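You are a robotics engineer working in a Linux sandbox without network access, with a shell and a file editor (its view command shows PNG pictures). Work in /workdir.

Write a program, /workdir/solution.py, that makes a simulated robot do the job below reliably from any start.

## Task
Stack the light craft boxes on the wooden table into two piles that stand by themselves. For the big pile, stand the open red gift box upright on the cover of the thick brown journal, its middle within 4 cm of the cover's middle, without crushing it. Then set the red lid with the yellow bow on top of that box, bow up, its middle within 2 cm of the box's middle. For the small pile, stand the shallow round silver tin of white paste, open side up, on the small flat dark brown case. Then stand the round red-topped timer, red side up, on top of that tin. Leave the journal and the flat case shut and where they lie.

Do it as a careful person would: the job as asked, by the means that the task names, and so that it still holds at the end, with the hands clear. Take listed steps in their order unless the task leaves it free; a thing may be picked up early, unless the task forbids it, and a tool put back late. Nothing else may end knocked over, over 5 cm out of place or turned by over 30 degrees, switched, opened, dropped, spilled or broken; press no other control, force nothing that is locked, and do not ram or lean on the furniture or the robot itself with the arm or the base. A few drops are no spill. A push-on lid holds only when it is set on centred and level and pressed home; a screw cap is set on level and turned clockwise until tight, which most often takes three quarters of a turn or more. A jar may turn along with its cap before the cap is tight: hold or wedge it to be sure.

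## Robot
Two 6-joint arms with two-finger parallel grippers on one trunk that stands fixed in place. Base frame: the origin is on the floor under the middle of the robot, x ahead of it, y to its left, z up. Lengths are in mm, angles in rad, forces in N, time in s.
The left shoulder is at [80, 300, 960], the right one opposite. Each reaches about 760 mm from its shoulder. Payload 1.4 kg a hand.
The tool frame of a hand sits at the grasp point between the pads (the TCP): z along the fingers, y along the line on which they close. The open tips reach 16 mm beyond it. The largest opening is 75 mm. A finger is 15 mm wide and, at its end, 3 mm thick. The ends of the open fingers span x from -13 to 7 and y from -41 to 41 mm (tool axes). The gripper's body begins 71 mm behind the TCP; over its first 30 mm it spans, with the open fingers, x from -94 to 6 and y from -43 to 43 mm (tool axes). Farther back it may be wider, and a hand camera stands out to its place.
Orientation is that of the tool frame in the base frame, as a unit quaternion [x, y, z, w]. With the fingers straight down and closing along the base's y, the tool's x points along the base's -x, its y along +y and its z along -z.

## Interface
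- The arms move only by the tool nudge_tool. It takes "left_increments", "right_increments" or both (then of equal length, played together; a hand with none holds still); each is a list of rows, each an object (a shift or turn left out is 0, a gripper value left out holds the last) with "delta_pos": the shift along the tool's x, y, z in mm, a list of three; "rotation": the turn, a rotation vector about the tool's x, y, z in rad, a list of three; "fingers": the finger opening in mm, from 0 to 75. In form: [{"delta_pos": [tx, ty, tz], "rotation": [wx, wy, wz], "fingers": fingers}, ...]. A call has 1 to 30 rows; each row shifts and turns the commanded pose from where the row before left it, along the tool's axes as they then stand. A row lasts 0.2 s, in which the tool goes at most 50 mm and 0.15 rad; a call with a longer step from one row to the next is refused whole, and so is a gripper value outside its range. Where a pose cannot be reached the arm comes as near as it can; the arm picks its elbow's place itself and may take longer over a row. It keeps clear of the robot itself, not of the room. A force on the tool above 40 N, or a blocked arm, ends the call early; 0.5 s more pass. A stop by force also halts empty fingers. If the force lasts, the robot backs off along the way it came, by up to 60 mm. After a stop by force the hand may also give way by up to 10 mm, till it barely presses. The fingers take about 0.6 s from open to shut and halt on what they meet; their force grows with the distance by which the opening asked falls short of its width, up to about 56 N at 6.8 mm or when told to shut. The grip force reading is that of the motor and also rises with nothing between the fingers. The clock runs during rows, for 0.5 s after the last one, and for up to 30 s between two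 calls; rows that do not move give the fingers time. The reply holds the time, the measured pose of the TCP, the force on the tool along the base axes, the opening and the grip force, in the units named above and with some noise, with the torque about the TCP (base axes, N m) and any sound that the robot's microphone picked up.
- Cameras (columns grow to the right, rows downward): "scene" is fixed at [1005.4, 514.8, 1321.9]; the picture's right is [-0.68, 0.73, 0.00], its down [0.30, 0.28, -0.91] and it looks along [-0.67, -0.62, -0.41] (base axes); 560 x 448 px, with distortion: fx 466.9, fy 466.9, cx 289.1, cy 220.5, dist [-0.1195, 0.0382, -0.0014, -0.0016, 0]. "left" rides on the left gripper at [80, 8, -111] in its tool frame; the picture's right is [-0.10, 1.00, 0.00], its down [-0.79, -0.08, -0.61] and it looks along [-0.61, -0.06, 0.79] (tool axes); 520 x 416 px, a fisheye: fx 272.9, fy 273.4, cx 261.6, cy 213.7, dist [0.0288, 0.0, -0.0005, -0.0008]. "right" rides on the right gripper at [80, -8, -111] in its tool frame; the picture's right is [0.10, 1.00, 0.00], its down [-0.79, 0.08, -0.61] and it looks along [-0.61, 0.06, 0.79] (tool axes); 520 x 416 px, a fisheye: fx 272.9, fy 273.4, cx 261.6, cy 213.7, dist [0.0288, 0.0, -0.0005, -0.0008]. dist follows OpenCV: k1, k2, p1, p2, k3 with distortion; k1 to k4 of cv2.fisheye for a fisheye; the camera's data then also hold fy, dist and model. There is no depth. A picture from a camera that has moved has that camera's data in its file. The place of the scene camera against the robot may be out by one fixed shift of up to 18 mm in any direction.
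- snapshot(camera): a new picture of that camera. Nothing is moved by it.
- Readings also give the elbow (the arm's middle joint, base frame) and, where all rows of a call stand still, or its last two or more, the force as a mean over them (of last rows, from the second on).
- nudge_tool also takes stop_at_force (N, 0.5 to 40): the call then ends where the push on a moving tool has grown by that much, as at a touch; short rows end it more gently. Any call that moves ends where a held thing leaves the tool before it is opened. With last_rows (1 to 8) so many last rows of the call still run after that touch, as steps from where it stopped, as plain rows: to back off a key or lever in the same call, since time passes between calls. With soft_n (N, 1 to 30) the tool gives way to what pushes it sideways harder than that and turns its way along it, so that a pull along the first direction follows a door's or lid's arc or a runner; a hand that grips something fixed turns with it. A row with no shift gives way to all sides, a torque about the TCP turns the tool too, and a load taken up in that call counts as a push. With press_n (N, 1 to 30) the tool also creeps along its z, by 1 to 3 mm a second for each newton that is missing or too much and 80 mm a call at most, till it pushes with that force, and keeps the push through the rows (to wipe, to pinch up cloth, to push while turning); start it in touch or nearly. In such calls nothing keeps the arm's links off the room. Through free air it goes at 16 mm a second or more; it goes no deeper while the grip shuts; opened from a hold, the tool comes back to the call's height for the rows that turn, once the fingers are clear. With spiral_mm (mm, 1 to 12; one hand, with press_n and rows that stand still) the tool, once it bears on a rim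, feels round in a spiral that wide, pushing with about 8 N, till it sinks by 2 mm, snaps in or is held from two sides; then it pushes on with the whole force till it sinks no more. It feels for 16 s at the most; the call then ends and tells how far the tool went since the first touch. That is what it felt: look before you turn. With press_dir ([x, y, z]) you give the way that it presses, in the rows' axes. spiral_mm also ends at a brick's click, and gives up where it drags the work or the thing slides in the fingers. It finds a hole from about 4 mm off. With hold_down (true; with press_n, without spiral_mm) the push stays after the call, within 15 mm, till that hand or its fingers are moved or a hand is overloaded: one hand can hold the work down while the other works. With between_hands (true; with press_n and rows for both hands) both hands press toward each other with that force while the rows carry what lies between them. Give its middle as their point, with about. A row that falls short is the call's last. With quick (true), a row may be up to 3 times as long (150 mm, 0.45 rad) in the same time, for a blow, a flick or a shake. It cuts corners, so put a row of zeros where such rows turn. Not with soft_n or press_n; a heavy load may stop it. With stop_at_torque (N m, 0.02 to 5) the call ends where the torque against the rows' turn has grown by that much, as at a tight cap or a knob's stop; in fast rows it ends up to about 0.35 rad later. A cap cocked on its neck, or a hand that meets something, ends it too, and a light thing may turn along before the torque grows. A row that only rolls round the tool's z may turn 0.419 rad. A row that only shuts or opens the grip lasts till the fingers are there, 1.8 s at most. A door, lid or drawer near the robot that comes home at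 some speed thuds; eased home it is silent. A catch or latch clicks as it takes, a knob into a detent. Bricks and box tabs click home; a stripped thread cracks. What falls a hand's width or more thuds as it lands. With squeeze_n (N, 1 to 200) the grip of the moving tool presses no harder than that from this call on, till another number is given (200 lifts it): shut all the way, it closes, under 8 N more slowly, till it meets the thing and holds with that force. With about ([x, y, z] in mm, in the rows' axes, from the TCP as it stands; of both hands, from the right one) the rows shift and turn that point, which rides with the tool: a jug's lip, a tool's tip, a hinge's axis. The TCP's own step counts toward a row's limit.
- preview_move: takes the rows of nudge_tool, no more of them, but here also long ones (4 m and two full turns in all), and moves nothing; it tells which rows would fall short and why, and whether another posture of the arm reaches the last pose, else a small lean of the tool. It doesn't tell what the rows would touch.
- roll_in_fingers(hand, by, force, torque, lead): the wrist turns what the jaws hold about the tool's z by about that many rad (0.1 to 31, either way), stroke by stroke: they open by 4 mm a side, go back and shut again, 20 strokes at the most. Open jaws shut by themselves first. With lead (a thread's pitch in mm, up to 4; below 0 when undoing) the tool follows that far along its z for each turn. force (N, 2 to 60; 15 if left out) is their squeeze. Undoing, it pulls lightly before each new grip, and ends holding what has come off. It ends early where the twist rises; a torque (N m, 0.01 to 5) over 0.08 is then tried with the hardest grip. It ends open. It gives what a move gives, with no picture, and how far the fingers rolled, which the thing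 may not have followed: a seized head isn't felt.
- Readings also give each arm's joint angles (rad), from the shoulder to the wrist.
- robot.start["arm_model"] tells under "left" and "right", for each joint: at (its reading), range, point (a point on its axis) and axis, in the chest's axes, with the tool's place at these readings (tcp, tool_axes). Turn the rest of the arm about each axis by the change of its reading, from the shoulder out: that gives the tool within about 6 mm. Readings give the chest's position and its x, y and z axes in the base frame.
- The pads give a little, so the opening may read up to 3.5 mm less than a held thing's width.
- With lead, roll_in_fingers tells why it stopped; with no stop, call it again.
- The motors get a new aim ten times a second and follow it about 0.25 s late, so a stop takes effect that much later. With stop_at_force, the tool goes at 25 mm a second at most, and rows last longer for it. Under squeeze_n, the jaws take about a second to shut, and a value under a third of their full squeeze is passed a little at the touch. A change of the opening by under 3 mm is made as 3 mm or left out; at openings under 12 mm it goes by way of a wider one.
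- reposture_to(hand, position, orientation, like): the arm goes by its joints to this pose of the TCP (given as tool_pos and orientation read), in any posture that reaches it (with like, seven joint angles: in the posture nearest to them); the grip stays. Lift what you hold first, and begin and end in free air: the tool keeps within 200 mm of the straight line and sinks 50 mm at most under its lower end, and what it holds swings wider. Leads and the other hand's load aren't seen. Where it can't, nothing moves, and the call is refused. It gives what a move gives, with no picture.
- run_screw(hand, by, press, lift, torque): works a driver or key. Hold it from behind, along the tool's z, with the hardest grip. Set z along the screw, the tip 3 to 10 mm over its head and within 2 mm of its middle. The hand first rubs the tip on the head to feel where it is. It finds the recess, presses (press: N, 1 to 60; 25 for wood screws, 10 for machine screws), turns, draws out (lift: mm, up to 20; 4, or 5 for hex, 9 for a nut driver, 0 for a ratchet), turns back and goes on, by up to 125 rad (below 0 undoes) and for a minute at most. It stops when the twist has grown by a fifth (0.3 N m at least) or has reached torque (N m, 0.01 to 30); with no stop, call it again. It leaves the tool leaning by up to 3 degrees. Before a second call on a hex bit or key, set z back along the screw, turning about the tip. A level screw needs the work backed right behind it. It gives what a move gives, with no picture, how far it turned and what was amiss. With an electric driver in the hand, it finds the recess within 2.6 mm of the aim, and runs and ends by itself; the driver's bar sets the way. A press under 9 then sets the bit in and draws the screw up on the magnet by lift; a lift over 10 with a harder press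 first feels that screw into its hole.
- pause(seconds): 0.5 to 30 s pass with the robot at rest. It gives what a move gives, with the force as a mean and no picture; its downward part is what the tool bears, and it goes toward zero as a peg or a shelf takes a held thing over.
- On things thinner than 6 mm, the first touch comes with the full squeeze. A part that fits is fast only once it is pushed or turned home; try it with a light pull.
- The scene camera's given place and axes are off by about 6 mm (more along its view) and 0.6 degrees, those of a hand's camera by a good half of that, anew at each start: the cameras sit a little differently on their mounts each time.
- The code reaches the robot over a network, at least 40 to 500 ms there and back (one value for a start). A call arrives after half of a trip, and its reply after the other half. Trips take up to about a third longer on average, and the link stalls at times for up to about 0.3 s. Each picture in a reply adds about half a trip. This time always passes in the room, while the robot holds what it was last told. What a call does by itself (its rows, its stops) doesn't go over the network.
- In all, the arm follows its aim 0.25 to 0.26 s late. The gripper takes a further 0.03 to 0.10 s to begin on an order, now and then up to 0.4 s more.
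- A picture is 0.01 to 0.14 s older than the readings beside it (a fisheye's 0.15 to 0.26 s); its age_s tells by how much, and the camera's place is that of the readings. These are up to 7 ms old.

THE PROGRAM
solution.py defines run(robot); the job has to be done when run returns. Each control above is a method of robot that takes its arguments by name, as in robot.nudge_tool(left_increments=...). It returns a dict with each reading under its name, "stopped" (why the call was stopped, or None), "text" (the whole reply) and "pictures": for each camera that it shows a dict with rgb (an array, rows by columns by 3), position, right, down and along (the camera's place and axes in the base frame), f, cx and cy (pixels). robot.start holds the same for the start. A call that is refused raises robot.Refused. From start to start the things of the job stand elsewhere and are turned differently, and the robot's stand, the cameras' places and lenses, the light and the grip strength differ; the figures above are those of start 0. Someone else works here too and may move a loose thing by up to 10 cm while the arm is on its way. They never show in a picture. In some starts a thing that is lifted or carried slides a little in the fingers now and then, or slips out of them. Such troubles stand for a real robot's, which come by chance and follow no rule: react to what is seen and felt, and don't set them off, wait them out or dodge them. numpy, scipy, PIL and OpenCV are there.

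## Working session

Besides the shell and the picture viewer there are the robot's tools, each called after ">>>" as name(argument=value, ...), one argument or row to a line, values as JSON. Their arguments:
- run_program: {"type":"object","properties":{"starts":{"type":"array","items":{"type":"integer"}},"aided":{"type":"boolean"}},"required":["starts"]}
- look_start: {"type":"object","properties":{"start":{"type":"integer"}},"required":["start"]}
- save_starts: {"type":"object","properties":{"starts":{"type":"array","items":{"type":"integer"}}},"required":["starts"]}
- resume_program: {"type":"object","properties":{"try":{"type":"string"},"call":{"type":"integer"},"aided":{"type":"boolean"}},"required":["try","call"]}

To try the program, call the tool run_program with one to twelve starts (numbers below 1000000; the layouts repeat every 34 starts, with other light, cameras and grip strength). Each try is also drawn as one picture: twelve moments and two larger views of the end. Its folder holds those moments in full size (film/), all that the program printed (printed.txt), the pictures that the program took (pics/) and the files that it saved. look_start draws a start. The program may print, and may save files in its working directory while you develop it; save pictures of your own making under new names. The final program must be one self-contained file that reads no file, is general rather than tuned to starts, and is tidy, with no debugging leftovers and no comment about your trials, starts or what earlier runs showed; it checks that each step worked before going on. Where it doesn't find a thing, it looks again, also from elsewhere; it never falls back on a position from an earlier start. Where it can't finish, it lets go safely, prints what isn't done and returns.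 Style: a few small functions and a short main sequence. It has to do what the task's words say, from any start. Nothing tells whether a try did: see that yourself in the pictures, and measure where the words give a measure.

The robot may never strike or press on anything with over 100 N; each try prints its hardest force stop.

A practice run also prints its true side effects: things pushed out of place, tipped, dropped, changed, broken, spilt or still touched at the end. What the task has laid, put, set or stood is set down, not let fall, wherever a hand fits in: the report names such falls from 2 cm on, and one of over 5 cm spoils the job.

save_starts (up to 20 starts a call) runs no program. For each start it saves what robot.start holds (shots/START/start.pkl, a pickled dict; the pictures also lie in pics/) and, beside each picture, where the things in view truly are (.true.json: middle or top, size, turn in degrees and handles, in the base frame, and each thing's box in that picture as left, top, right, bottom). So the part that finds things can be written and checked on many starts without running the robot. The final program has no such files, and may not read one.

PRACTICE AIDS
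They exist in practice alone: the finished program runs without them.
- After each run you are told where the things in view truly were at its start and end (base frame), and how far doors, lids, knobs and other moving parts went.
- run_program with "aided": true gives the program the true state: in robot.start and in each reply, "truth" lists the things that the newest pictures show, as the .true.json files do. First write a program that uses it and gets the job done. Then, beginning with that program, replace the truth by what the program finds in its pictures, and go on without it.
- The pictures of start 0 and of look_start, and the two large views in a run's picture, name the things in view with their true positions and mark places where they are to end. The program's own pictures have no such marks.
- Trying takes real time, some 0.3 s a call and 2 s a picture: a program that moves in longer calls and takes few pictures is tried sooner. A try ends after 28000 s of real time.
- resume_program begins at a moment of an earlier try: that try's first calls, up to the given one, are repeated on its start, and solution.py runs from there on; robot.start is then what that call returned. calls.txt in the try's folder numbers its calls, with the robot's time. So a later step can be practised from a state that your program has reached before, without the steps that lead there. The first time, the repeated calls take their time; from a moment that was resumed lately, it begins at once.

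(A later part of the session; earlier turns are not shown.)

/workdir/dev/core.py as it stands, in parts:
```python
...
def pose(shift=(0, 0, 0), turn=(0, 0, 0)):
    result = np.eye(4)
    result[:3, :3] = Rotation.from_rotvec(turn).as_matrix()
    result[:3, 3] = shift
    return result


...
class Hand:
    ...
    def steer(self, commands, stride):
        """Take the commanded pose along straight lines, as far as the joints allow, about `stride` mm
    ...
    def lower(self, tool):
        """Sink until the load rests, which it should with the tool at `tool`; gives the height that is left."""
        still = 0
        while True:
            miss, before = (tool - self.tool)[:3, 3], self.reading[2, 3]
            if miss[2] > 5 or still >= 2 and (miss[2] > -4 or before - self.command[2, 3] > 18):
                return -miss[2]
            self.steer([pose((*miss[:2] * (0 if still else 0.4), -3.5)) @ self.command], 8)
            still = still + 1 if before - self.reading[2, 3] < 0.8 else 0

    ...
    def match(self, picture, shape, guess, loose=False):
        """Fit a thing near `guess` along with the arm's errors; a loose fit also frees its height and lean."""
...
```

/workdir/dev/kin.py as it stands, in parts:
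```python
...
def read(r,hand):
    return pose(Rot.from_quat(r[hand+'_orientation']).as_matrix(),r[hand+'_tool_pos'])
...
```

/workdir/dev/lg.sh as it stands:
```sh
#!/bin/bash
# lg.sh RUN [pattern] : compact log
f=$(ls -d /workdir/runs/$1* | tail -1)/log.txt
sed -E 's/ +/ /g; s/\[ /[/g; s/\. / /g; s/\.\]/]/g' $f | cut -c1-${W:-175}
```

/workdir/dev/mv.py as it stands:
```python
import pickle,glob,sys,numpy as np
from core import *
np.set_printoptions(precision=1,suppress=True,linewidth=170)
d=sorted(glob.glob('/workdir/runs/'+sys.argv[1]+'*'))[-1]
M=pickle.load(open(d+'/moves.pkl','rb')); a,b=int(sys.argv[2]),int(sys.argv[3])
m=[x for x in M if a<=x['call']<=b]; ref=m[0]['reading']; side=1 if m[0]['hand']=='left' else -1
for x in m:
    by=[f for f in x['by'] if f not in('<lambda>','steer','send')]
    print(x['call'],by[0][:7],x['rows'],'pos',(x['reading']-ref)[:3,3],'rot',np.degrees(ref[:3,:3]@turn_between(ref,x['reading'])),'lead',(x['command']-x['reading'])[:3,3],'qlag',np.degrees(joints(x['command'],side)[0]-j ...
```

```bash
cd /workdir/dev; python mv.py 031_start51 169 186; python mv.py 031_start51 134 148;  W=170 ./lg.sh 031_start51 | sed -n '/look 30/,/look 32/p' | grep "^ T"
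```

```text
169 move 2 pos [0. 0. 0.] rot [0. 0. 0.] lead [ 2.4 -4.4  1. ] qlag [ 0.1 -0.1 -1. ] f [-0.1  0.7  0.4]
172 home_in 1 pos [ 0.7 -1.9 -1.1] rot [ 0.1 -0.3 -0.4] lead [ 3.9 -6.1  2.1] qlag [ 0.2 -0.2 -1.4] f [ 4.4 -0.6 -0.3]
173 home_in 1 pos [ 1.  -3.9 -4. ] rot [ 0.1 -0.4 -0.6] lead [ 5.2 -6.2  5. ] qlag [-0.1 -0.4 -1.3] f [ 2.4 -0.6 -0.7]
174 home_in 1 pos [ 1.8 -4.8 -3.5] rot [-0.2 -0.5 -0.8] lead [ 5.7 -5.9  8.5] qlag [-0.4 -0.6 -1. ] f [-2.3  1.1 -1.9]
175 lower 1 pos [ 3.1 -5.2 -3.2] rot [-0.2 -0.7 -0.7] lead [ 4.8 -5.4  4.7] qlag [-0.2 -0.1 -1.5] f [-2.8  1.9 -0.8]
176 lower 1 pos [ 5.8 -6.9 -2.9] rot [-0.6 -1.4 -0.8] lead [ 2.1 -3.7  0.9] qlag [-0.1  0.3 -1.3] f [0.5 0.1 1. ]
177 lower 1 pos [ 6.  -7.  -7.4] rot [-0.5 -1.3 -0.8] lead [ 1.9 -3.6  1.9] qlag [-0.3  0.5 -1.4] f [0.3 1.3 0. ]
178 lower 1 pos [ 8.2 -8.1 -7.9] rot [-0.9 -1.9 -0.8] lead [-1.6 -1.5 -1.1] qlag [-0.4  1.1 -1.2] f [ 3.1 -1.4  4.4]
179 lower 1 pos [ 9.4 -7.7 -8. ] rot [-0.9 -2.  -0.8] lead [-2.8 -1.9 -4.5] qlag [-0.2  1.6 -1.7] f [ 6.5 -3.4  3.5]
180 lower 1 pos [10.3 -9.5 -8.6] rot [-1.3 -2.5 -0.8] lead [-3.7 -0.1 -7.4] qlag [ 0.1  1.5 -1.3] f [0.3 0.7 3.6]
181 lower 1 pos [ 11.6 -10.3  -8.8] rot [-1.5 -2.9 -0.8] lead [ -5.    0.7 -10.7] qlag [ 0.3  1.8 -1.5] f [ 2.1 -1.2  4.1]
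182 lower 1 pos [ 12.6 -10.3  -8.8] rot [-1.7 -3.3 -0.8] lead [ -6.    0.7 -14.2] qlag [ 0.8  1.7 -1.4] f [ 1.7 -0.3  4.7]
183 grip 1 pos [  9.6  -9.1 -14.3] rot [-1.4 -3.1 -0.7] lead [-3.  -0.5 -8.7] qlag [ 0.8  0.4 -0.4] f [0.1 0.8 2.9]
184 move 7 pos [-11.1   3.5  42.3] rot [-1.1 -2.5 -0.9] lead [-1.5 -1.8  6.5] qlag [-0.9  0.1  0.1] f [ 2.2 -0.7 -1.3]
185 grip 1 pos [-11.1   3.5  42.3] rot [-1.1 -2.5 -0.9] lead [-1.5 -1.8  6.5] qlag [-0.9  0.1  0.1] f [ 1.6 -0.3 -1. ]
186 move 5 pos [-46.2  20.8 117.5] rot [ 2.3  4.5 -4.9] lead [-3.5 -2.   7. ] qlag [-1.3  0.5 -0.2] f [ 0.3  0.9 -2.3]
134 home_in 1 pos [0. 0. 0.] rot [0. 0. 0.] lead [ 5.7 -3.4  2. ] qlag [ 0.6 -1.2 -0.2] f [-7.3  3.6 -1. ]
135 home_in 1 pos [ 2.9 -1.2 -0.9] rot [-0.  -0.1 -0. ] lead [ 3.8 -2.5  2.9] qlag [ 0.2 -0.7 -0.2] f [-3.9  2.9 -1. ]
136 home_in 1 pos [ 2.6 -1.3 -0.6] rot [-0.4 -0.   0.2] lead [ 2.8 -1.8  5. ] qlag [-0.2 -0.6  0.1] f [-1.4  0.3 -1.6]
137 home_in 1 pos [ 1.6 -1.2 -0.8] rot [-0.2  0.3  0.1] lead [ 2.8 -1.2  7.4] qlag [-0.7 -0.3 -0.1] f [ 1.2 -0.7 -1. ]
138 lower 1 pos [ 1.4 -0.3 -1.7] rot [-0.2  0.3  0.3] lead [ 2.9 -1.8  4.8] qlag [-0.5 -0.  -0.6] f [ 3.  -1.3  0.3]
139 lower 1 pos [ 0.2  0.3 -4.5] rot [-0.2  0.4  0.3] lead [ 4.  -2.5  4.1] qlag [-0.2 -0.2 -0.7] f [ 1.7 -2.9 -0.5]
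140 lower 1 pos [ 1.8 -0.8 -4. ] rot [-0.5  0.   0.2] lead [ 2.9 -1.7  0.1] qlag [ 0.2 -0.1 -0.8] f [-0.8 -0.1 -0.4]
141 lower 1 pos [ 2.2 -0.9 -5.5] rot [-0.6 -0.2  0.3] lead [ 2.5 -1.6 -1.9] qlag [ 0.5 -0.1 -0.8] f [-2.7  0.7  1.3]
142 lower 1 pos [ 1.5 -0.8 -9.3] rot [-0.6 -0.2  0.3] lead [ 2.9 -1.5 -1.6] qlag [ 0.5 -0.3 -0.7] f [-0.2 -0.4  1.5]
143 lower 1 pos [ 3.1 -1.8 -9.9] rot [-0.8 -0.5  0.3] lead [ 1.2 -0.4 -4.5] qlag [ 0.6  0.1 -0.8] f [ 1.9 -1.4  2.1]
144 lower 1 pos [  4.6  -2.3 -10.4] rot [-1.  -1.   0.2] lead [-0.3  0.1 -7.5] qlag [ 0.9  0.2 -0.7] f [ 0.3 -1.4  3.6]
145 grip 1 pos [  4.3  -2.  -12. ] rot [-0.9 -0.9  0.3] lead [ 0.  -0.2 -5.9] qlag [ 0.8  0.1 -0.6] f [-1.2  0.4  2. ]
146 move 7 pos [-18.6  10.7  43.5] rot [-0.2  0.3  0.1] lead [ 2.  -1.9  8.4] qlag [-0.9 -0.2 -0.2] f [-0.3  0.3 -4.7]
147 grip 1 pos [-18.4  11.2  43.3] rot [-0.2  0.3  0.3] lead [ 1.8 -2.4  8.6] qlag [-0.9 -0.2 -0.2] f [-0.2 -0.8 -1.9]
148 move 6 pos [-28.9  14.  112.4] rot [ 6.8 11.8 -4.3] lead [-1.6 -2.6 -2.7] qlag [ 0.7 -0.5  0.5] f [-6.1  3.9 -3.2]
 T paste [481, 59] y-4 t0 z816 | timer [480, 64] y-50 t1 z846
 T paste [488, 54] y-2 t0 z816 | timer [492, 53] y-51 t5 z835
```

```bash
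cd /workdir/dev; cat > t15.py <<'E'
import sys,glob,re,numpy as np
R={}
for run in sys.argv[1].split(','):
    for d in sorted(glob.glob('/workdir/runs/'+run+'*')):
        cur=None
        for l in open(d+'/log.txt'):
            if l.startswith('PICK'): cur=l.split()[1]
            m=re.match(r'\s+lower (\d+) miss \[(.*?)\] lead \[(.*?)\]',l)
            if m:
                a=np.array(m[2].split(),float); b=np.array(m[3].split(),float)
                R.setdefault(cur,[]).append((int(m[1]),np.hypot(*a[:2]),a[2],b[2]))
np.set_printoptions(precision=0,suppress=True,linewidth=200)
for k,v in R.items():
    v=np.array(v); print(k,'n',len(v),'mean steps %.1f xy %.1f z %.1f lead %.1f'%tuple(v.mean(0)))
    print('   xy',' '.join('%.0f'%x for x in v[:,1])); print('   z ',' '.join('%.0f'%x for x in v[:,2])); print('   ld',' '.join('%.0f'%x for x in v[:,3]))
E
python t15.py 026,027,031; python mv.py 031_start55 28 50
```

```text
box n 20 mean steps 9.6 xy 4.3 z 1.0 lead -12.4
   xy 4 4 7 3 4 3 3 3 2 3 5 3 7 4 3 6 2 6 6 5
   z  1 4 2 1 1 0 4 1 0 -0 -3 1 -0 -1 4 3 1 0 -1 1
   ld -10 -21 -12 -14 -11 -13 -18 -8 -10 -12 -10 -8 -16 -12 -10 -16 -11 -13 -12 -10
lid n 20 mean steps 9.8 xy 4.6 z -1.2 lead -18.3
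   xy 3 4 6 6 6 5 5 4 5 5 5 4 3 6 5 2 6 4 4 4
   z  -2 -2 -3 -2 -2 -1 -1 0 1 -2 -1 -2 0 -2 -2 3 -3 -1 -2 0
   ld -12 -13 -24 -20 -17 -22 -20 -21 -19 -23 -22 -17 -17 -18 -18 -12 -19 -21 -20 -12
tin n 21 mean steps 7.4 xy 4.2 z 0.0 lead -9.9
   xy 5 4 3 3 5 6 4 3 3 4 8 3 5 3 6 3 4 4 6 4 4
   z  -0 -0 -1 0 -0 -3 3 3 0 -0 -3 0 1 -1 0 0 2 0 -1 1 -1
   ld -5 -4 -10 -10 -10 -13 -25 -7 -10 -8 -15 -6 -9 -9 -10 -7 -8 -10 -11 -11 -10
timer n 21 mean steps 6.9 xy 3.1 z 0.1 lead -2.7
   xy 2 4 3 3 4 2 2 1 5 1 1 3 2 4 3 12 2 5 3 2 2
   z  0 -0 -1 1 0 -0 0 -1 -0 -1 0 2 0 0 -0 4 -2 -1 -1 2 -1
   ld 2 -3 -6 -6 -4 -1 5 -4 -2 -4 6 1 -2 -6 -4 -14 -8 -6 -5 -4 9
30 home_in 1 pos [0. 0. 0.] rot [0. 0. 0.] lead [ 2.7 -1.7  1. ] qlag [ 0.1  0.  -0.7] f [-13.5  -5.8  -3.6]
31 lower 1 pos [ 0.6  0.  -0.2] rot [-0.1 -0.1 -0.1] lead [ 2.5 -1.9 -2.3] qlag [-0.   1.  -1.5] f [4.  2.6 2.4]
32 lower 1 pos [ 0.4 -1.  -5.4] rot [-0.2  0.1 -0.1] lead [ 2.7 -0.9 -0.6] qlag [-0.1  0.9 -1.6] f [3.7 1.7 1.3]
33 lower 1 pos [  0.2  -0.8 -10.5] rot [-0.3  0.4 -0. ] lead [ 3.1 -0.9  1. ] qlag [-0.2  0.9 -1.7] f [2.3 1.3 0.8]
34 lower 1 pos [  1.5  -0.5 -10.2] rot [0. 0. 0.] lead [ 2.2 -1.  -2.8] qlag [-0.   1.1 -1.7] f [ 0.2 -0.1  1.1]
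35 lower 1 pos [  1.3  -0.3 -17.1] rot [-0.1  0.1 -0.1] lead [ 2.4 -1.2  0.6] qlag [-0.1  0.6 -1.2] f [3.8 0.9 1.8]
36 lower 1 pos [  3.1   0.  -18.2] rot [ 0.1 -0.4  0.1] lead [ 0.5 -1.6 -1.8] qlag [-0.1  0.8 -0.8] f [1.2 0.3 1.6]
37 lower 1 pos [  4.5   1.1 -19.4] rot [ 0.4 -1.3 -0.1] lead [-1.7 -2.8 -4.1] qlag [-0.1  0.7  0.2] f [8.  3.8 3. ]
38 lower 1 pos [  4.6   1.2 -19.6] rot [ 0.7 -1.8  0.1] lead [-3.1 -3.6 -7.4] qlag [0.  0.7 0.6] f [8.6 5.1 2.6]
39 lower 1 pos [  5.8   1.3 -20.1] rot [ 0.9 -2.3  0. ] lead [ -4.3  -3.7 -10.4] qlag [0.2 0.7 1. ] f [8.2 4.4 3.2]
40 grip 1 pos [  5.5   2.6 -19.4] rot [ 0.9 -2.3  0. ] lead [ -4.   -5.  -11.1] qlag [0.1 1.  0.7] f [0.5 1.1 0. ]
41 move 6 pos [-30.2  -4.8  23.4] rot [ 0.6 -1.8  0.5] lead [-1.7  2.2  7.1] qlag [-0.6 -0.2  0.4] f [9.5 4.2 1.7]
42 grip 1 pos [-31.   -4.9  22.8] rot [ 0.7 -1.7  0.3] lead [-0.9  2.3  7.7] qlag [-0.5 -0.4  0.3] f [ 1.8  0.3 -0.4]
43 move 4 pos [-70.3 -78.9  42.4] rot [-3.   9.6  7.7] lead [-0.1 -1.9 12.1] qlag [-1.1 -0.2  0.1] f [-2.2 -0.2 -1.9]
46 move 8 pos [-253.5  -38.6   -3. ] rot [-12.6  37.1  19.9] lead [-2.7  1.5  3. ] qlag [-0.7  0.4  0. ] f [ 0.8  0.4 -0.5]
49 move 14 pos [-284.   -26.1  -40.7] rot [ 1.6 -6.8 -1.7] lead [-0.7  0.4 -4.9] qlag [ 0.9  0.2 -0.7] f [ 0.3 -0.3  2.6]
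```

```bash
cd /workdir/dev; python - <<'E'
p='core.py'
s=open(p).read()
s=s.replace("""            if miss[2] > 5 or still >= 2 and (miss[2] > -4 or before - self.command[2, 3] > 18):
                return -miss[2]
            self.steer([pose((*miss[:2] * (0 if still else 0.4), -3.5)) @ self.command], 8)
""","""            if miss[2] > 5 or still >= 2 and (miss[2] > -5 or before - self.command[2, 3] > 16):
                return -miss[2]
            self.steer([pose((*np.clip(miss[:2] * 0.5, -2, 2), -3.5)) @ self.command], 8)
""")
open(p,'w').write(s)
E
grep -n "np.clip(miss" core.py
```

```text
519:            self.steer([pose((*np.clip(miss[:2] * 0.5, -2, 2), -3.5)) @ self.command], 8)
```

>>> run_program(
  starts=[56,57,59,62,64,66,67,68],
  aided=true,
)

```text
start 56: the program ran to its end; ended at 255 s after 186 calls; force stops 0; side effects: none; picture: runs/032_start56/film.png
truly, at the start (base frame, mm): keepsake box middle [478.0, -345.0, 848.0], turned -1.0 degrees; junk journal cover top [668.0, -117.0, 837.0], turned -100.0 degrees; box lid middle [420.0, -79.0, 826.0], turned 88.0 degrees; tin of solid paste middle [403.0, 108.0, 812.0], turned 75.0 degrees; ink pad middle [535.0, 73.0, 807.0], turned 0.0 degrees; kitchen timer middle [507.0, 166.0, 817.0], turned -126.0 degrees; dial middle [507.0, 166.0, 848.0], turned to 0.0 degrees (shut 0.0, open 355.0); ink pad lid middle [535.0, 73.0, 814.0], turned to -0.0 degrees (shut 0.0, open 180.0); wooden clapper middle [498.0, 630.0, 821.0], turned -90.0 degrees
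truly, at the end (base frame, mm): keepsake box middle [672.0, -116.0, 886.0], turned 12.0 degrees; box lid middle [672.0, -115.0, 934.0], turned 12.0 degrees; tin of solid paste middle [538.0, 73.0, 828.0], turned 60.0 degrees; ink pad middle [535.0, 73.0, 807.0], turned 0.0 degrees; kitchen timer middle [540.0, 73.0, 853.0], turned -158.0 degrees; dial middle [540.0, 73.0, 884.0], turned to 0.0 degrees (shut 0.0, open 355.0); ink pad lid middle [535.0, 73.0, 814.0], turned to -0.0 degrees (shut 0.0, open 180.0); journal cover middle [668.0, -117.0, 836.0], turned to -0.0 degrees (shut 0.0, open 115.0)
truly, parts that move: dial turns from 0 (shut) to 355 (open) degrees: 0 at the start, 0 to 0 on the way, 0 at the end; ink pad lid turns from 0 (shut) to 180 (open) degrees: -0 at the start, -0 to -0 on the way, -0 at the end; journal cover turns from 0 (shut) to 115 (open) degrees: -0 at the start, -0 to -0 on the way, -0 at the end; trigger turns from 0 (shut) to 17 (open) degrees: -0 at the start, -0 to -0 on the way, -0 at the end; filler flap turns from 0 (shut) to 125 (open) degrees: 0 at the start, 0 to 0 on the way, 0 at the end; spray button slides from 0 (shut) to 5 (open) mm: -0 at the start, -0 to -0 on the way, -0 at the end; steam dial turns from 0 (shut) to 120 (open) degrees: 0 at the start, 0 to 0 on the way, 0 at the end; heat dial turns from 0 (shut) to 270 (open) degrees: 0 at the start, 0 to 0 on the way, 0 at the end
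Trying again: the timer is no longer where it was.

start 57: the program ran to its end; ended at 386 s after 215 calls; force stops 0; side effects: none; picture: runs/032_start57/film.png
truly, at the start (base frame, mm): keepsake box middle [450.0, -273.0, 848.0], turned 24.0 degrees; junk journal cover top [733.0, -45.0, 837.0], turned 96.0 degrees; box lid middle [362.0, -63.0, 826.0], turned -177.0 degrees; tin of solid paste middle [379.0, 84.0, 812.0], turned 101.0 degrees; ink pad middle [503.0, 132.0, 807.0], turned 12.0 degrees; kitchen timer middle [365.0, 207.0, 817.0], turned -49.0 degrees; dial middle [365.0, 207.0, 848.0], turned to 0.0 degrees (shut 0.0, open 355.0); ink pad lid middle [503.0, 132.0, 814.0], turned to -0.0 degrees (shut 0.0, open 180.0); filler flap middle [740.0, 338.0, 914.0], turned to 0.0 degrees (shut 0.0, open 125.0); spray button middle [743.0, 350.0, 943.0], slid to -0.0 (shut 0.0, open 5.0); steam dial middle [747.0, 369.0, 945.0], turned to 0.0 degrees (shut 0.0, open 120.0); iron middle [757.0, 412.0, 880.0], turned -103.0 degrees; heat dial middle [760.0, 426.0, 885.0], turned to 0.0 degrees (shut 0.0, open 270.0); wooden clapper middle [448.0, 680.0, 821.0], turned -90.0 degrees; wool pressing mat middle [800.0, 403.0, 810.0], turned -90.0 degrees; grey power button middle [777.0, 494.0, 931.0], slid to -0.0 (shut 0.0, open 2.0)
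truly, at the end (base frame, mm): keepsake box middle [711.0, -55.0, 886.0], turned 26.0 degrees; box lid middle [362.0, -63.0, 826.0], turned -177.0 degrees; tin of solid paste middle [513.0, 130.0, 828.0], turned 94.0 degrees; ink pad middle [507.0, 131.0, 807.0], turned 12.0 degrees; kitchen timer middle [514.0, 129.0, 853.0], turned -53.0 degrees; dial middle [514.0, 129.0, 884.0], turned to 0.0 degrees (shut 0.0, open 355.0); ink pad lid middle [507.0, 131.0, 814.0], turned to -0.0 degrees (shut 0.0, open 180.0)
truly, parts that move: dial turns from 0 (shut) to 355 (open) degrees: 0 at the start, 0 to 0 on the way, 0 at the end; ink pad lid turns from 0 (shut) to 180 (open) degrees: -0 at the start, -0 to -0 on the way, -0 at the end; filler flap turns from 0 (shut) to 125 (open) degrees: 0 at the start, 0 to 0 on the way, 0 at the end; spray button slides from 0 (shut) to 5 (open) mm: -0 at the start, -0 to -0 on the way, -0 at the end; steam dial turns from 0 (shut) to 120 (open) degrees: 0 at the start, 0 to 0 on the way, 0 at the end; heat dial turns from 0 (shut) to 270 (open) degrees: 0 at the start, 0 to 0 on the way, 0 at the end; grey power button slides from 0 (shut) to 2 (open) mm: -0 at the start, -0 to -0 on the way, -0 at the end; journal cover turns from 0 (shut) to 115 (open) degrees: -0 at the start, -0 to -0 on the way, -0 at the end
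Trying again: the right arm fell short.
Trying again: the right arm fell short.
Trying again: the right arm fell short.
Trying again: the right arm fell short.
Trying again: the right arm fell short.
Trying again: the right arm fell short.
Not done: the pile of journal, box, lid is unfinished.

start 59: the program ran to its end; ended at 252 s after 174 calls; force stops 0; side effects: none; picture: runs/032_start59/film.png
truly, at the start (base frame, mm): keepsake box middle [417.0, -232.0, 848.0], turned -176.0 degrees; junk journal cover top [749.0, -75.0, 837.0], turned 123.0 degrees; box lid middle [459.0, -60.0, 826.0], turned -93.0 degrees; tin of solid paste middle [436.0, 173.0, 812.0], turned 156.0 degrees; ink pad middle [535.0, 111.0, 807.0], turned -91.0 degrees; kitchen timer middle [558.0, 228.0, 817.0], turned 105.0 degrees; filling cup middle [710.0, -328.0, 847.0], turned 90.0 degrees; ink pad lid middle [535.0, 111.0, 814.0], turned to -0.0 degrees (shut 0.0, open 180.0); dial middle [558.0, 228.0, 848.0], turned to 0.0 degrees (shut 0.0, open 355.0); journal cover middle [749.0, -75.0, 836.0], turned to -0.0 degrees (shut 0.0, open 115.0); junk journal middle [747.0, -72.0, 817.0], turned 123.0 degrees
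truly, at the end (base frame, mm): keepsake box middle [739.0, -81.0, 886.0], turned -166.0 degrees; box lid middle [740.0, -80.0, 934.0], turned -166.0 degrees; tin of solid paste middle [541.0, 109.0, 828.0], turned 152.0 degrees; ink pad middle [537.0, 110.0, 807.0], turned -91.0 degrees; kitchen timer middle [542.0, 109.0, 853.0], turned 101.0 degrees; dial middle [542.0, 109.0, 884.0], turned to 0.0 degrees (shut 0.0, open 355.0); ink pad lid middle [537.0, 110.0, 814.0], turned to -0.0 degrees (shut 0.0, open 180.0)
truly, parts that move: ink pad lid turns from 0 (shut) to 180 (open) degrees: -0 at the start, -0 to -0 on the way, -0 at the end; dial turns from 0 (shut) to 355 (open) degrees: 0 at the start, 0 to 0 on the way, 0 at the end; journal cover turns from 0 (shut) to 115 (open) degrees: -0 at the start, -0 to -0 on the way, -0 at the end; trigger turns from 0 (shut) to 17 (open) degrees: -0 at the start, -0 to -0 on the way, -0 at the end; filler flap turns from 0 (shut) to 125 (open) degrees: 0 at the start, 0 to 0 on the way, 0 at the end; spray button slides from 0 (shut) to 5 (open) mm: -0 at the start, -0 to -0 on the way, -0 at the end; steam dial turns from 0 (shut) to 120 (open) degrees: 0 at the start, 0 to 0 on the way, 0 at the end; heat dial turns from 0 (shut) to 270 (open) degrees: 0 at the start, 0 to 0 on the way, 0 at the end

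start 62: the program ran to its end; ended at 296 s after 175 calls; force stops 0; side effects: none; picture: runs/032_start62/film.png
truly, at the start (base frame, mm): keepsake box middle [416.0, -235.0, 848.0], turned -179.0 degrees; junk journal cover top [712.0, -10.0, 837.0], turned -11.0 degrees; box lid middle [493.0, 4.0, 826.0], turned 60.0 degrees; tin of solid paste middle [439.0, 174.0, 812.0], turned 76.0 degrees; ink pad middle [564.0, 194.0, 807.0], turned -156.0 degrees; kitchen timer middle [492.0, 345.0, 817.0], turned 68.0 degrees; filling cup middle [699.0, -235.0, 847.0], turned 90.0 degrees; dial middle [492.0, 345.0, 848.0], turned to 0.0 degrees (shut 0.0, open 355.0); ink pad lid middle [564.0, 194.0, 814.0], turned to -0.0 degrees (shut 0.0, open 180.0); junk journal middle [715.0, -11.0, 817.0], turned -11.0 degrees; journal cover middle [712.0, -10.0, 836.0], turned to -0.0 degrees (shut 0.0, open 115.0)
truly, at the end (base frame, mm): keepsake box middle [712.0, -13.0, 886.0], turned -160.0 degrees; box lid middle [712.0, -12.0, 934.0], turned 21.0 degrees; tin of solid paste middle [573.0, 195.0, 828.0], turned 81.0 degrees; ink pad middle [565.0, 194.0, 807.0], turned -157.0 degrees; kitchen timer middle [573.0, 194.0, 853.0], turned 60.0 degrees; dial middle [573.0, 194.0, 884.0], turned to 0.0 degrees (shut 0.0, open 355.0); ink pad lid middle [565.0, 194.0, 814.0], turned to -0.0 degrees (shut 0.0, open 180.0)
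truly, parts that move: dial turns from 0 (shut) to 355 (open) degrees: 0 at the start, 0 to 0 on the way, 0 at the end; ink pad lid turns from 0 (shut) to 180 (open) degrees: -0 at the start, -0 to -0 on the way, -0 at the end; journal cover turns from 0 (shut) to 115 (open) degrees: -0 at the start, -0 to -0 on the way, -0 at the end; trigger turns from 0 (shut) to 17 (open) degrees: -0 at the start, -0 to -0 on the way, -0 at the end; filler flap turns from 0 (shut) to 125 (open) degrees: 0 at the start, 0 to 0 on the way, 0 at the end; spray button slides from 0 (shut) to 5 (open) mm: -0 at the start, -0 to -0 on the way, -0 at the end; steam dial turns from 0 (shut) to 120 (open) degrees: 0 at the start, 0 to 0 on the way, 0 at the end; heat dial turns from 0 (shut) to 270 (open) degrees: 0 at the start, 0 to 0 on the way, 0 at the end
Trying again: the right arm fell short.
Trying again: the right arm fell short.

start 64: the program ran to its end; ended at 224 s after 173 calls; force stops 0; side effects: none; picture: runs/032_start64/film.png
truly, at the start (base frame, mm): keepsake box middle [415.0, -352.0, 848.0], turned -85.0 degrees; junk journal cover top [752.0, -160.0, 837.0], turned 86.0 degrees; box lid middle [454.0, -163.0, 826.0], turned 10.0 degrees; tin of solid paste middle [409.0, 33.0, 812.0], turned 4.0 degrees; ink pad middle [567.0, 74.0, 807.0], turned -173.0 degrees; kitchen timer middle [498.0, 292.0, 817.0], turned -27.0 degrees; dial middle [498.0, 292.0, 848.0], turned to 0.0 degrees (shut 0.0, open 355.0); ink pad lid middle [567.0, 74.0, 814.0], turned to -0.0 degrees (shut 0.0, open 180.0); wooden clapper middle [498.0, 630.0, 821.0], turned -90.0 degrees
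truly, at the end (base frame, mm): keepsake box middle [745.0, -164.0, 886.0], turned -83.0 degrees; box lid middle [746.0, -163.0, 934.0], turned 7.0 degrees; tin of solid paste middle [574.0, 73.0, 828.0], turned 28.0 degrees; ink pad middle [568.0, 74.0, 807.0], turned -173.0 degrees; kitchen timer middle [575.0, 72.0, 853.0], turned -49.0 degrees; dial middle [575.0, 72.0, 884.0], turned to 0.0 degrees (shut 0.0, open 355.0); ink pad lid middle [568.0, 74.0, 814.0], turned to -0.0 degrees (shut 0.0, open 180.0)
truly, parts that move: dial turns from 0 (shut) to 355 (open) degrees: 0 at the start, 0 to 0 on the way, 0 at the end; ink pad lid turns from 0 (shut) to 180 (open) degrees: -0 at the start, -0 to -0 on the way, -0 at the end; journal cover turns from 0 (shut) to 115 (open) degrees: -0 at the start, -0 to -0 on the way, -0 at the end; trigger turns from 0 (shut) to 17 (open) degrees: -0 at the start, -0 to -0 on the way, -0 at the end; filler flap turns from 0 (shut) to 125 (open) degrees: 0 at the start, 0 to 0 on the way, 0 at the end; spray button slides from 0 (shut) to 5 (open) mm: -0 at the start, -0 to -0 on the way, -0 at the end; steam dial turns from 0 (shut) to 120 (open) degrees: 0 at the start, 0 to 0 on the way, 0 at the end; heat dial turns from 0 (shut) to 270 (open) degrees: 0 at the start, 0 to 0 on the way, 0 at the end

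start 66: the program ran to its end; ended at 257 s after 190 calls; force stops 0; side effects: none; picture: runs/032_start66/film.png
truly, at the start (base frame, mm): keepsake box middle [508.0, -234.0, 848.0], turned 52.0 degrees; junk journal cover top [739.0, -129.0, 837.0], turned 10.0 degrees; box lid middle [496.0, -38.0, 826.0], turned 78.0 degrees; tin of solid paste middle [484.0, 174.0, 812.0], turned -28.0 degrees; ink pad middle [607.0, 158.0, 807.0], turned 82.0 degrees; kitchen timer middle [441.0, 281.0, 817.0], turned -161.0 degrees; dial middle [441.0, 281.0, 848.0], turned to 0.0 degrees (shut 0.0, open 355.0); ink pad lid middle [607.0, 158.0, 814.0], turned to -0.0 degrees (shut 0.0, open 180.0)
truly, at the end (base frame, mm): keepsake box middle [740.0, -131.0, 886.0], turned 8.0 degrees; box lid middle [740.0, -131.0, 934.0], turned 9.0 degrees; tin of solid paste middle [614.0, 157.0, 828.0], turned -49.0 degrees; ink pad middle [607.0, 158.0, 807.0], turned 82.0 degrees; kitchen timer middle [615.0, 157.0, 853.0], turned -161.0 degrees; dial middle [615.0, 157.0, 884.0], turned to 0.0 degrees (shut 0.0, open 355.0); ink pad lid middle [607.0, 158.0, 814.0], turned to -0.0 degrees (shut 0.0, open 180.0)
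truly, parts that move: dial turns from 0 (shut) to 355 (open) degrees: 0 at the start, 0 to 0 on the way, 0 at the end; ink pad lid turns from 0 (shut) to 180 (open) degrees: -0 at the start, -0 to -0 on the way, -0 at the end; journal cover turns from 0 (shut) to 115 (open) degrees: -0 at the start, -0 to -0 on the way, -0 at the end; trigger turns from 0 (shut) to 17 (open) degrees: -0 at the start, -0 to -0 on the way, -0 at the end; filler flap turns from 0 (shut) to 125 (open) degrees: 0 at the start, 0 to 0 on the way, 0 at the end; spray button slides from 0 (shut) to 5 (open) mm: -0 at the start, -0 to -0 on the way, -0 at the end; steam dial turns from 0 (shut) to 120 (open) degrees: 0 at the start, 0 to 0 on the way, 0 at the end; heat dial turns from 0 (shut) to 270 (open) degrees: 0 at the start, 0 to 0 on the way, 0 at the end
Trying again: the right arm fell short.
Trying again: the left hand has lost its load.

start 67: the program ran to its end; ended at 295 s after 197 calls; force stops 0; side effects: none; picture: runs/032_start67/film.png
truly, at the start (base frame, mm): keepsake box middle [529.0, -357.0, 848.0], turned -10.0 degrees; junk journal cover top [729.0, -157.0, 837.0], turned -2.0 degrees; box lid middle [514.0, -155.0, 826.0], turned 36.0 degrees; tin of solid paste middle [441.0, 17.0, 812.0], turned -170.0 degrees; ink pad middle [576.0, 55.0, 807.0], turned 64.0 degrees; kitchen timer middle [483.0, 182.0, 817.0], turned 61.0 degrees; dial middle [483.0, 182.0, 848.0], turned to 0.0 degrees (shut 0.0, open 355.0); ink pad lid middle [576.0, 55.0, 814.0], turned to -0.0 degrees (shut 0.0, open 180.0); wooden clapper middle [498.0, 630.0, 821.0], turned -90.0 degrees
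truly, at the end (base frame, mm): keepsake box middle [784.0, -159.0, 886.0], turned -20.0 degrees; junk journal cover top [729.0, -157.0, 837.0], turned -2.0 degrees; box lid middle [784.0, -159.0, 934.0], turned -21.0 degrees; tin of solid paste middle [585.0, 52.0, 828.0], turned -148.0 degrees; ink pad middle [576.0, 55.0, 807.0], turned 64.0 degrees; kitchen timer middle [585.0, 51.0, 853.0], turned 50.0 degrees; dial middle [585.0, 51.0, 884.0], turned to 0.0 degrees (shut 0.0, open 355.0); ink pad lid middle [576.0, 55.0, 814.0], turned to -0.0 degrees (shut 0.0, open 180.0)
truly, parts that move: dial turns from 0 (shut) to 355 (open) degrees: 0 at the start, 0 to 0 on the way, 0 at the end; ink pad lid turns from 0 (shut) to 180 (open) degrees: -0 at the start, -0 to -0 on the way, -0 at the end; journal cover turns from 0 (shut) to 115 (open) degrees: -0 at the start, -0 to -0 on the way, -0 at the end; trigger turns from 0 (shut) to 17 (open) degrees: -0 at the start, -0 to -0 on the way, -0 at the end; filler flap turns from 0 (shut) to 125 (open) degrees: 0 at the start, 0 to 0 on the way, 0 at the end; spray button slides from 0 (shut) to 5 (open) mm: -0 at the start, -0 to -0 on the way, -0 at the end; steam dial turns from 0 (shut) to 120 (open) degrees: 0 at the start, 0 to 0 on the way, 0 at the end; heat dial turns from 0 (shut) to 270 (open) degrees: 0 at the start, 0 to 0 on the way, 0 at the end
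Trying again: the hand cannot take the lid by its bow.
Trying again: the hand cannot take the lid by its bow.
Trying again: the hand cannot take the lid by its bow.

start 68: the program ran to its end; ended at 242 s after 169 calls; force stops 0; side effects: none; picture: runs/032_start68/film.png
truly, at the start (base frame, mm): keepsake box middle [468.0, -333.0, 848.0], turned 32.0 degrees; junk journal cover top [665.0, -157.0, 837.0], turned 178.0 degrees; box lid middle [432.0, -123.0, 826.0], turned -96.0 degrees; tin of solid paste middle [428.0, 52.0, 812.0], turned -35.0 degrees; ink pad middle [565.0, 32.0, 807.0], turned 117.0 degrees; kitchen timer middle [469.0, 231.0, 817.0], turned -61.0 degrees; dial middle [469.0, 231.0, 848.0], turned to 0.0 degrees (shut 0.0, open 355.0); ink pad lid middle [565.0, 32.0, 814.0], turned to -0.0 degrees (shut 0.0, open 180.0); wooden clapper middle [498.0, 630.0, 821.0], turned -90.0 degrees
truly, at the end (base frame, mm): keepsake box middle [668.0, -159.0, 886.0], turned 5.0 degrees; box lid middle [669.0, -159.0, 934.0], turned -175.0 degrees; tin of solid paste middle [572.0, 26.0, 828.0], turned -39.0 degrees; ink pad middle [565.0, 31.0, 807.0], turned 117.0 degrees; kitchen timer middle [573.0, 25.0, 853.0], turned -78.0 degrees; dial middle [573.0, 25.0, 884.0], turned to 0.0 degrees (shut 0.0, open 355.0); ink pad lid middle [565.0, 31.0, 814.0], turned to -0.0 degrees (shut 0.0, open 180.0); journal cover middle [665.0, -157.0, 836.0], turned to -0.0 degrees (shut 0.0, open 115.0)
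truly, parts that move: dial turns from 0 (shut) to 355 (open) degrees: 0 at the start, 0 to 0 on the way, 0 at the end; ink pad lid turns from 0 (shut) to 180 (open) degrees: -0 at the start, -0 to -0 on the way, -0 at the end; journal cover turns from 0 (shut) to 115 (open) degrees: -0 at the start, -0 to -0 on the way, -0 at the end; trigger turns from 0 (shut) to 17 (open) degrees: -0 at the start, -0 to -0 on the way, -0 at the end; filler flap turns from 0 (shut) to 125 (open) degrees: 0 at the start, 0 to 0 on the way, 0 at the end; spray button slides from 0 (shut) to 5 (open) mm: -0 at the start, -0 to -0 on the way, -0 at the end; steam dial turns from 0 (shut) to 120 (open) degrees: 0 at the start, 0 to 0 on the way, 0 at the end; heat dial turns from 0 (shut) to 270 (open) degrees: 0 at the start, 0 to 0 on the way, 0 at the end
```

```bash
cd /workdir/dev; python t15.py 032 | grep -v "   ld"; for s in 57 62 66; do W=300 ./lg.sh 032_start$s | grep -B5 -m2 '!!' | grep -v "^ T" ; echo; done
```

```text
box n 8 mean steps 10.0 xy 3.5 z -0.1 lead -13.8
   xy 4 3 3 5 2 4 5 3
   z  -4 0 2 -1 1 0 0 1
lid n 7 mean steps 9.3 xy 3.2 z -1.5 lead -17.5
   xy 4 4 3 4 4 1 3
   z  -2 -1 -3 -1 -1 -0 -2
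tin n 8 mean steps 7.0 xy 4.2 z 0.8 lead -10.2
   xy 3 6 4 4 3 3 3 5
   z  0 -0 0 1 1 1 1 1
timer n 8 mean steps 6.8 xy 2.7 z 0.5 lead -1.7
   xy 2 3 3 2 2 4 4 2
   z  -1 -1 -0 0 0 4 -0 2
 lid [367.7 -55.2 800 ] [-0 0 3.5] d [-0.9 -1 ] 0.98/1.00/0 err [0.9 -0.9 -1.6 2 1.8 5.8]
PICK lid tilt 63 heading 3 bearing 39
look 10 pick_up right call 53 t101 [304.1 -62.9 906.1] w 74.8
 lid [371.1 -53.6 800 ] [-0.1 0 3.8] d [3.4 1.5] 0.98/0.86/2 err [0.8 -1 -1.7 2.1 2.1 4.3]
 !! 54 None right hand out of reach, approached as far as the arm can: row 1 (row 1: the arm would meet the robot's body; short by 9.0 mm and 0.0 rad)
--
 box [722.8 -43.7 837 ] [-0 -0 26.7] d [-0.8 -0.4] 1.00/1.00/0 err [0.8 -0.8 -1.6 2.1 2.1 5 ]
PICK lid tilt 63 heading 3 bearing 38
look 13 pick_up right call 67 t128 [306.6 -63.9 906.7] w 74.8
 lid [370.8 -54.3 800 ] [-0.1 0 3.5] d [2.5 2.2] 0.98/0.82/0 err [0.8 -0.8 -1.8 2 2.2 4.9]
 !! 68 None right hand out of reach, approached as far as the arm can: row 1 (row 1: the arm would meet the robot's body; short by 6.0 mm and 0.0 rad)

look 7 put_box right call 30 t64 [657.9 52.9 946.5] w 2.6
 load box [0.5 0.1 -0.5] [-0.1 -0.1 -0.1] 1.00/0.40 n1 at [689.6 -3.2 858.2] [0.6 0.1 16.8]
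 home 1 miss [-0.2 0 -0.9] turn 0.4 lead [2.9 -1 0.7] slack 23
 lower 11 miss [4 2.3 -1.1] lead [-5.2 -5.2 -15.9] call 42
 !! 43 None right hand out of reach, approached as far as the arm can: row 1 (row 1: the arm can't take that pose from this posture; short by 0.0 mm and 0.052 rad)
--
 glide goal [-5 5 13] at [-4.8 3.6 13.1] [-7.6 -7.5 0.3] lead [3.8 1 0.6] slack 67
 glide goal [0 -0 8] at [-0.9 0.4 5.6] [-7.4 -7.1 0.6] lead [4.4 1 2.9] slack 64
 glide goal [4 -4 4] at [5.3 -1.9 7.7] [-7.3 -7.9 0.8] lead [4.1 -0.9 -0.5] slack 61
 glide goal [5 -5 -12] at [7.3 -5.5 -9.2] [-2.1 -2.3 0.3] lead [2.9 -1.4 -2.9] slack 43
 lower 11 miss [3.1 1.1 -2.8] lead [-7.6 -5.1 -23.4] call 87
 !! 88 None right hand out of reach, approached as far as the arm can: row 1 (row 1: the arm can't take that pose from this posture; short by 0.0 mm and 0.07 rad)

 glide goal [-5 5 13] at [-5.9 4.3 12.3] [-7.4 -7.7 0.4] lead [2.6 0.4 -2.9] slack 69
 glide goal [-0 -0 8] at [-1.4 -0.6 2.2] [-7.6 -7.2 0.3] lead [3.5 0.9 2.8] slack 66
 glide goal [4 -4 4] at [4.5 -1.9 6 ] [-7.6 -7.6 0.9] lead [3.4 -1 0.9] slack 62
 glide goal [5 -5 -12] at [7.3 -6.1 -9.4] [-1.9 -1.9 0.3] lead [1.4 -0.4 -1.6] slack 43
 lower 9 miss [4 0.8 -1.2] lead [-8.2 -1.9 -16.4] call 83
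 !! 84 None right hand out of reach, approached as far as the arm can: row 1 (row 1: the arm can't take that pose from this posture; short by 0.0 mm and 0.052 rad)
--
 tin [486.6 178.6 800 ] [-0 0 -0] d [0.3 2 ] 0.98/1.00/0 err [0.1 -0.1 -0.2 1.8 1.8 0.2]
 home 1 miss [0.6 -0.7 0.7] turn 0.5 lead [-2.9 1.1 -5.6] slack 195
 home 1 miss [0.6 -0.6 -0.5] turn 0.3 lead [-0.2 0.6 -2.2] slack 160
 grip (0, 16) 70.4 16.9 call 111
 !! 113 stopped in row 3 (left hand): the held thing left the tool; the commanded pose is now the measured one stopped in row 3 (left hand): the held thing left the tool; the commanded pose is now the measured one
```

```bash
cd /workdir/dev; W=150 ./lg.sh 032_start67 | sed -n '/look 6 /,/survey left/p' | cut -c1-135
```

```text
look 6 sight right call 28 t50 [514.2 -278.7 1022.4] w 2.6
 T e box [503, -340] y-12 t16 z916 | x lid [514, -155] y36 t0 z800
 load box [0.2 0.7 -0.5] [0.4 -0.3 0.3] 1.00/0.36 n1 at [492 -340.1 933.7] [-0.3 15.7 -11.3]
 journal [729.5 -159.2 800 ] [-0 0 -1.1] d [1.4 3 ] 1.00/1.00/1 err [0.8 -0.6 0.6 -1.9 2 3.2]
look 7 put_box right call 31 t57 [702.1 -94.8 946.6] w 2.6
 T e box [717, -148] y4 t1 z856 | x lid [514, -155] y36 t0 z800
 load box [-0.1 0.2 -0.2] [-0.1 -0.3 -0.1] 1.00/0.37 n1 at [720.6 -157.2 858.1] [0.3 0.2 3.8]
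 home 1 miss [-1.2 0.6 -0.6] turn 0.3 lead [4 -2.6 0.8] slack 31
 lower 10 miss [4.8 0.8 0.4] lead [-4.5 -2.7 -13.4] call 42
look 8 find right call 48 t77 [629.2 -171.6 1007.5] w 74.9
 T e box [718, -149] y7 t0 z837 | x lid [514, -155] y36 t0 z800
 box [721.2 -156.8 837 ] [0 -0 7.4] d [-3.3 3.5] 1.00/1.00/1 err [0.8 -0.6 0.9 -2.1 2 4.3]
look 9 find right call 51 t82 [478.4 -160 949.6] w 74.9
 T e box [718, -149] y7 t0 z837 | x lid [514, -155] y36 t0 z800
 lid [514.5 -157.9 800 ] [0 0 35.9] d [5.1 -3.8] 1.00/1.00/0 err [0.8 -0.6 0.7 -2.4 2.2 4.5]
PICK lid tilt 60 heading 36 bearing 17
look 10 pick_up right call 54 t88 [472.3 -193.1 906.6] w 74.9
 T e box [718, -149] y7 t0 z837 | x lid [514, -155] y36 t0 z800
 lid [514.6 -161.5 800.1] [0 0 36] d [0.1 -3.6] 0.99/0.86/2 err [0.7 -0.2 0.7 -2.6 2.4 3.7]
 home 1 miss [-1.1 -0.8 -1.6] turn 0.2 lead [-0.7 2.2 -3.5] slack 243
look 11 pick_up right call 58 t94 [494.8 -180.3 847.2] w 74.9
 T e box [718, -149] y7 t0 z837 | x lid [514, -155] y36 t0 z800
 lid [514.7 -158.9 800.1] [0 0 36.6] d [0.1 2.6] 1.00/0.94/0 err [0.6 -0.2 0.6 -2.5 2.4 3.1]
 home 4 miss [0.7 -0.8 0.9] turn 0.3 lead [-2.1 1.9 -5 ] slack 241
 grip (0, 15) 16.8 11.3 call 64
look 12 sight right call 70 t111 [662 -140.1 1011.6] w 16.5
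 T e box [781, -153] y-17 t0 z837 | x lid [675, -127] y7 t14 z932
 load lid [5.7 0.9 -1.3] [-2 19.6 4.2] 1.00/0.95 n16 at [672.7 -139.4 952.9] [-4.8 12.6 6.3]
 box NONE 1 [703.7 -159.7 837 ] 0.11/0.46/0
 box [784.6 -164.2 837 ] [0 -0 -16.9] d [64 -5.5] 1.00/0.61/0 err [0.5 -0.2 0.6 -2.4 2.5 3 ]
look 13 sight right call 74 t118 [740.9 -126.7 1020.9] w 16.2
 T e box [781, -153] y-17 t0 z837 | x lid [764, -121] y-15 t7 z955
 load lid [0.1 -0.8 0.6] [-1.9 0.9 2.7] 0.99/0.93 n1 at [769.3 -135.3 968.7] [-4.2 -6.1 -15.3]
 box [784.2 -165.8 837 ] [0 -0 -19.6] d [-0.4 -1.5] 1.00/0.33/0 err [0.6 -0.2 0.6 -2.5 2.5 2.8]
 glide goal [-11 11 19] at [-12.2 11.8 11.1] [-8.3 -7 1 ] lead [2.3 -2.7 0.3] slack 24
 glide goal [-5 5 13] at [-4.4 2.9 13 ] [-8.1 -7.4 0.2] lead [2 -1.2 0.3] slack 23
 glide goal [0 -0 8] at [-0.3 0.8 13.5] [-7.4 -7.7 0.4] lead [2.3 -1.9 -5.1] slack 23
 glide goal [4 -4 4] at [4.2 -0.6 6.6] [-7.1 -7.9 0.7] lead [1.7 -4.6 -7.5] slack 24
 glide goal [5 -5 -12] at [4.6 -6.8 -18.1] [-1.4 -1.4 0.2] lead [2.5 -2.9 -1.5] slack 22
 lower 4 miss [0.7 -0.6 -0.3] lead [1.9 -1.4 -7.9] call 83
look 14 find right call 89 t138 [676.3 -181.7 1014.5] w 74.9
 T e box [784, -159] y-20 t0 z837 | x lid [784, -159] y-21 t0 z908
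 lid NONE 1 [788 -169.7 908 ] 0.87/1.00/1
 lid NONE 9 [788 -169.7 908 ] 0.87/1.00/1
 lid NONE 20 [788.3 -169 908 ] 0.87/1.00/1 0.85/1.00/1
 lid [788 -169.7 908 ] [0 -0 -20.6] d [1.4 1.1] 0.87/1.00/1 err [0.6 -0.3 0.5 -2.5 2.4 3.1]
PRINT Trying again: the hand cannot take the lid by its bow.
look 15 find right call 95 t148 [675.1 -181.9 1011.7] w 74.9
 T e box [784, -159] y-20 t0 z837 | x lid [784, -159] y-21 t0 z908
 lid NONE 1 [788 -169.4 908 ] 0.85/1.00/0
 lid NONE 9 [788.5 -169 908 ] 0.86/1.00/0
 lid NONE 20 [787.9 -169.6 908 ] 0.85/1.00/0 0.85/1.00/0
 lid [788.5 -169 908 ] [0 -0 -20.6] d [0.5 0.7] 0.86/1.00/0 err [0.6 -0.3 0.4 -2.5 2.4 3.2]
PRINT Trying again: the hand cannot take the lid by its bow.
look 16 find right call 101 t157 [674.9 -181.9 1012.3] w 74.9
 T e box [784, -159] y-20 t0 z837 | x lid [784, -159] y-21 t0 z908
 lid NONE 1 [788.6 -168.8 908 ] 0.87/1.00/0
 lid NONE 9 [788.6 -168.8 908 ] 0.87/1.00/0
 lid NONE 20 [788.5 -168.9 908 ] 0.85/1.00/0 0.85/1.00/0
 lid [788.6 -168.8 908 ] [0 -0 -20.4] d [0.1 0.2] 0.87/1.00/0 err [0.6 -0.3 0.4 -2.6 2.4 3.2]
PRINT Trying again: the hand cannot take the lid by its bow.
look 17 find right call 107 t166 [674.9 -181.7 1011.3] w 74.9
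 T e box [784, -159] y-20 t0 z837 | x lid [784, -159] y-21 t0 z908
 lid NONE 1 [788.6 -168.9 908 ] 0.85/1.00/0
 lid NONE 9 [788.5 -169.3 908 ] 0.86/1.00/0
 lid NONE 20 [788.4 -169.2 908 ] 0.85/1.00/0 0.84/1.00/0
 lid [788.5 -169.3 908 ] [0 -0 -20.1] d [-0.1 -0.5] 0.86/1.00/0 err [0.6 -0.3 0.5 -2.7 2.3 3.1]
look 18 survey left call 110 t175 [299.2 214.9 1099.1] w 74.9
```

```bash
cd /workdir/dev; python mv.py 032_start67 62 70; ls ../runs/032_start67/film; sed -n 64,70p ../runs/032_start67/calls.txt
```

```text
62 home_in 1 pos [0. 0. 0.] rot [0. 0. 0.] lead [-2.1  1.9 -5. ] qlag [ 0.6  0.1 -0.2] f [-0.3  1.  -0.4]
63 grip 1 pos [-0.4  0.9 -0.5] rot [-0.1  0.1 -0. ] lead [-1.7  1.  -4.5] qlag [ 0.6  0.1 -0.3] f [-1.9  0.3  2.2]
64 grip 1 pos [-0.4  0.6 -0.5] rot [-0.1  0.1 -0. ] lead [-1.7  1.3 -4.5] qlag [ 0.6  0.1 -0.3] f [-0.7 -0.6  1.6]
65 move 4 pos [-5.3 -0.2 14.9] rot [-0.2  1.6 -0.1] lead [4.7 0.8 9.5] qlag [-0.8 -0.7  0.1] f [ 0.3  0.7 -1.8]
66 move 2 pos [-4.5  0.3 50.4] rot [-0.2  1.4 -0. ] lead [3.4 0.5 8.4] qlag [-0.7 -0.6  0.2] f [-1.5  0.6 -4.4]
67 move 6 pos [-12.4   5.  169.8] rot [ -0.6   1.9 -19.1] lead [ 1.   2.4 10. ] qlag [-0.6 -0.7 -0. ] f [ 1.2  0.4 -2.1]
68 move 11 pos [165.1  38.5 161.4] rot [ -3.4  -8.8 -28.6] lead [ 4.2 -3.5 -3.9] qlag [ 0.9 -0.4 -0.5] f [-6.9 -1.  -0.1]
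00_0s.png
01_20s.png
02_43s.png
03_60s.png
04_77s.png
05_93s.png
06_120s.png
07_143s.png
08_172s.png
09_204s.png
10_257s.png
11_295s.png
64 101.0 s nudge_tool
65 102.6 s nudge_tool
66 103.7 s nudge_tool
67 105.7 s nudge_tool
68 108.7 s nudge_tool
69 110.9 s pause
70 111.1 s snapshot
```

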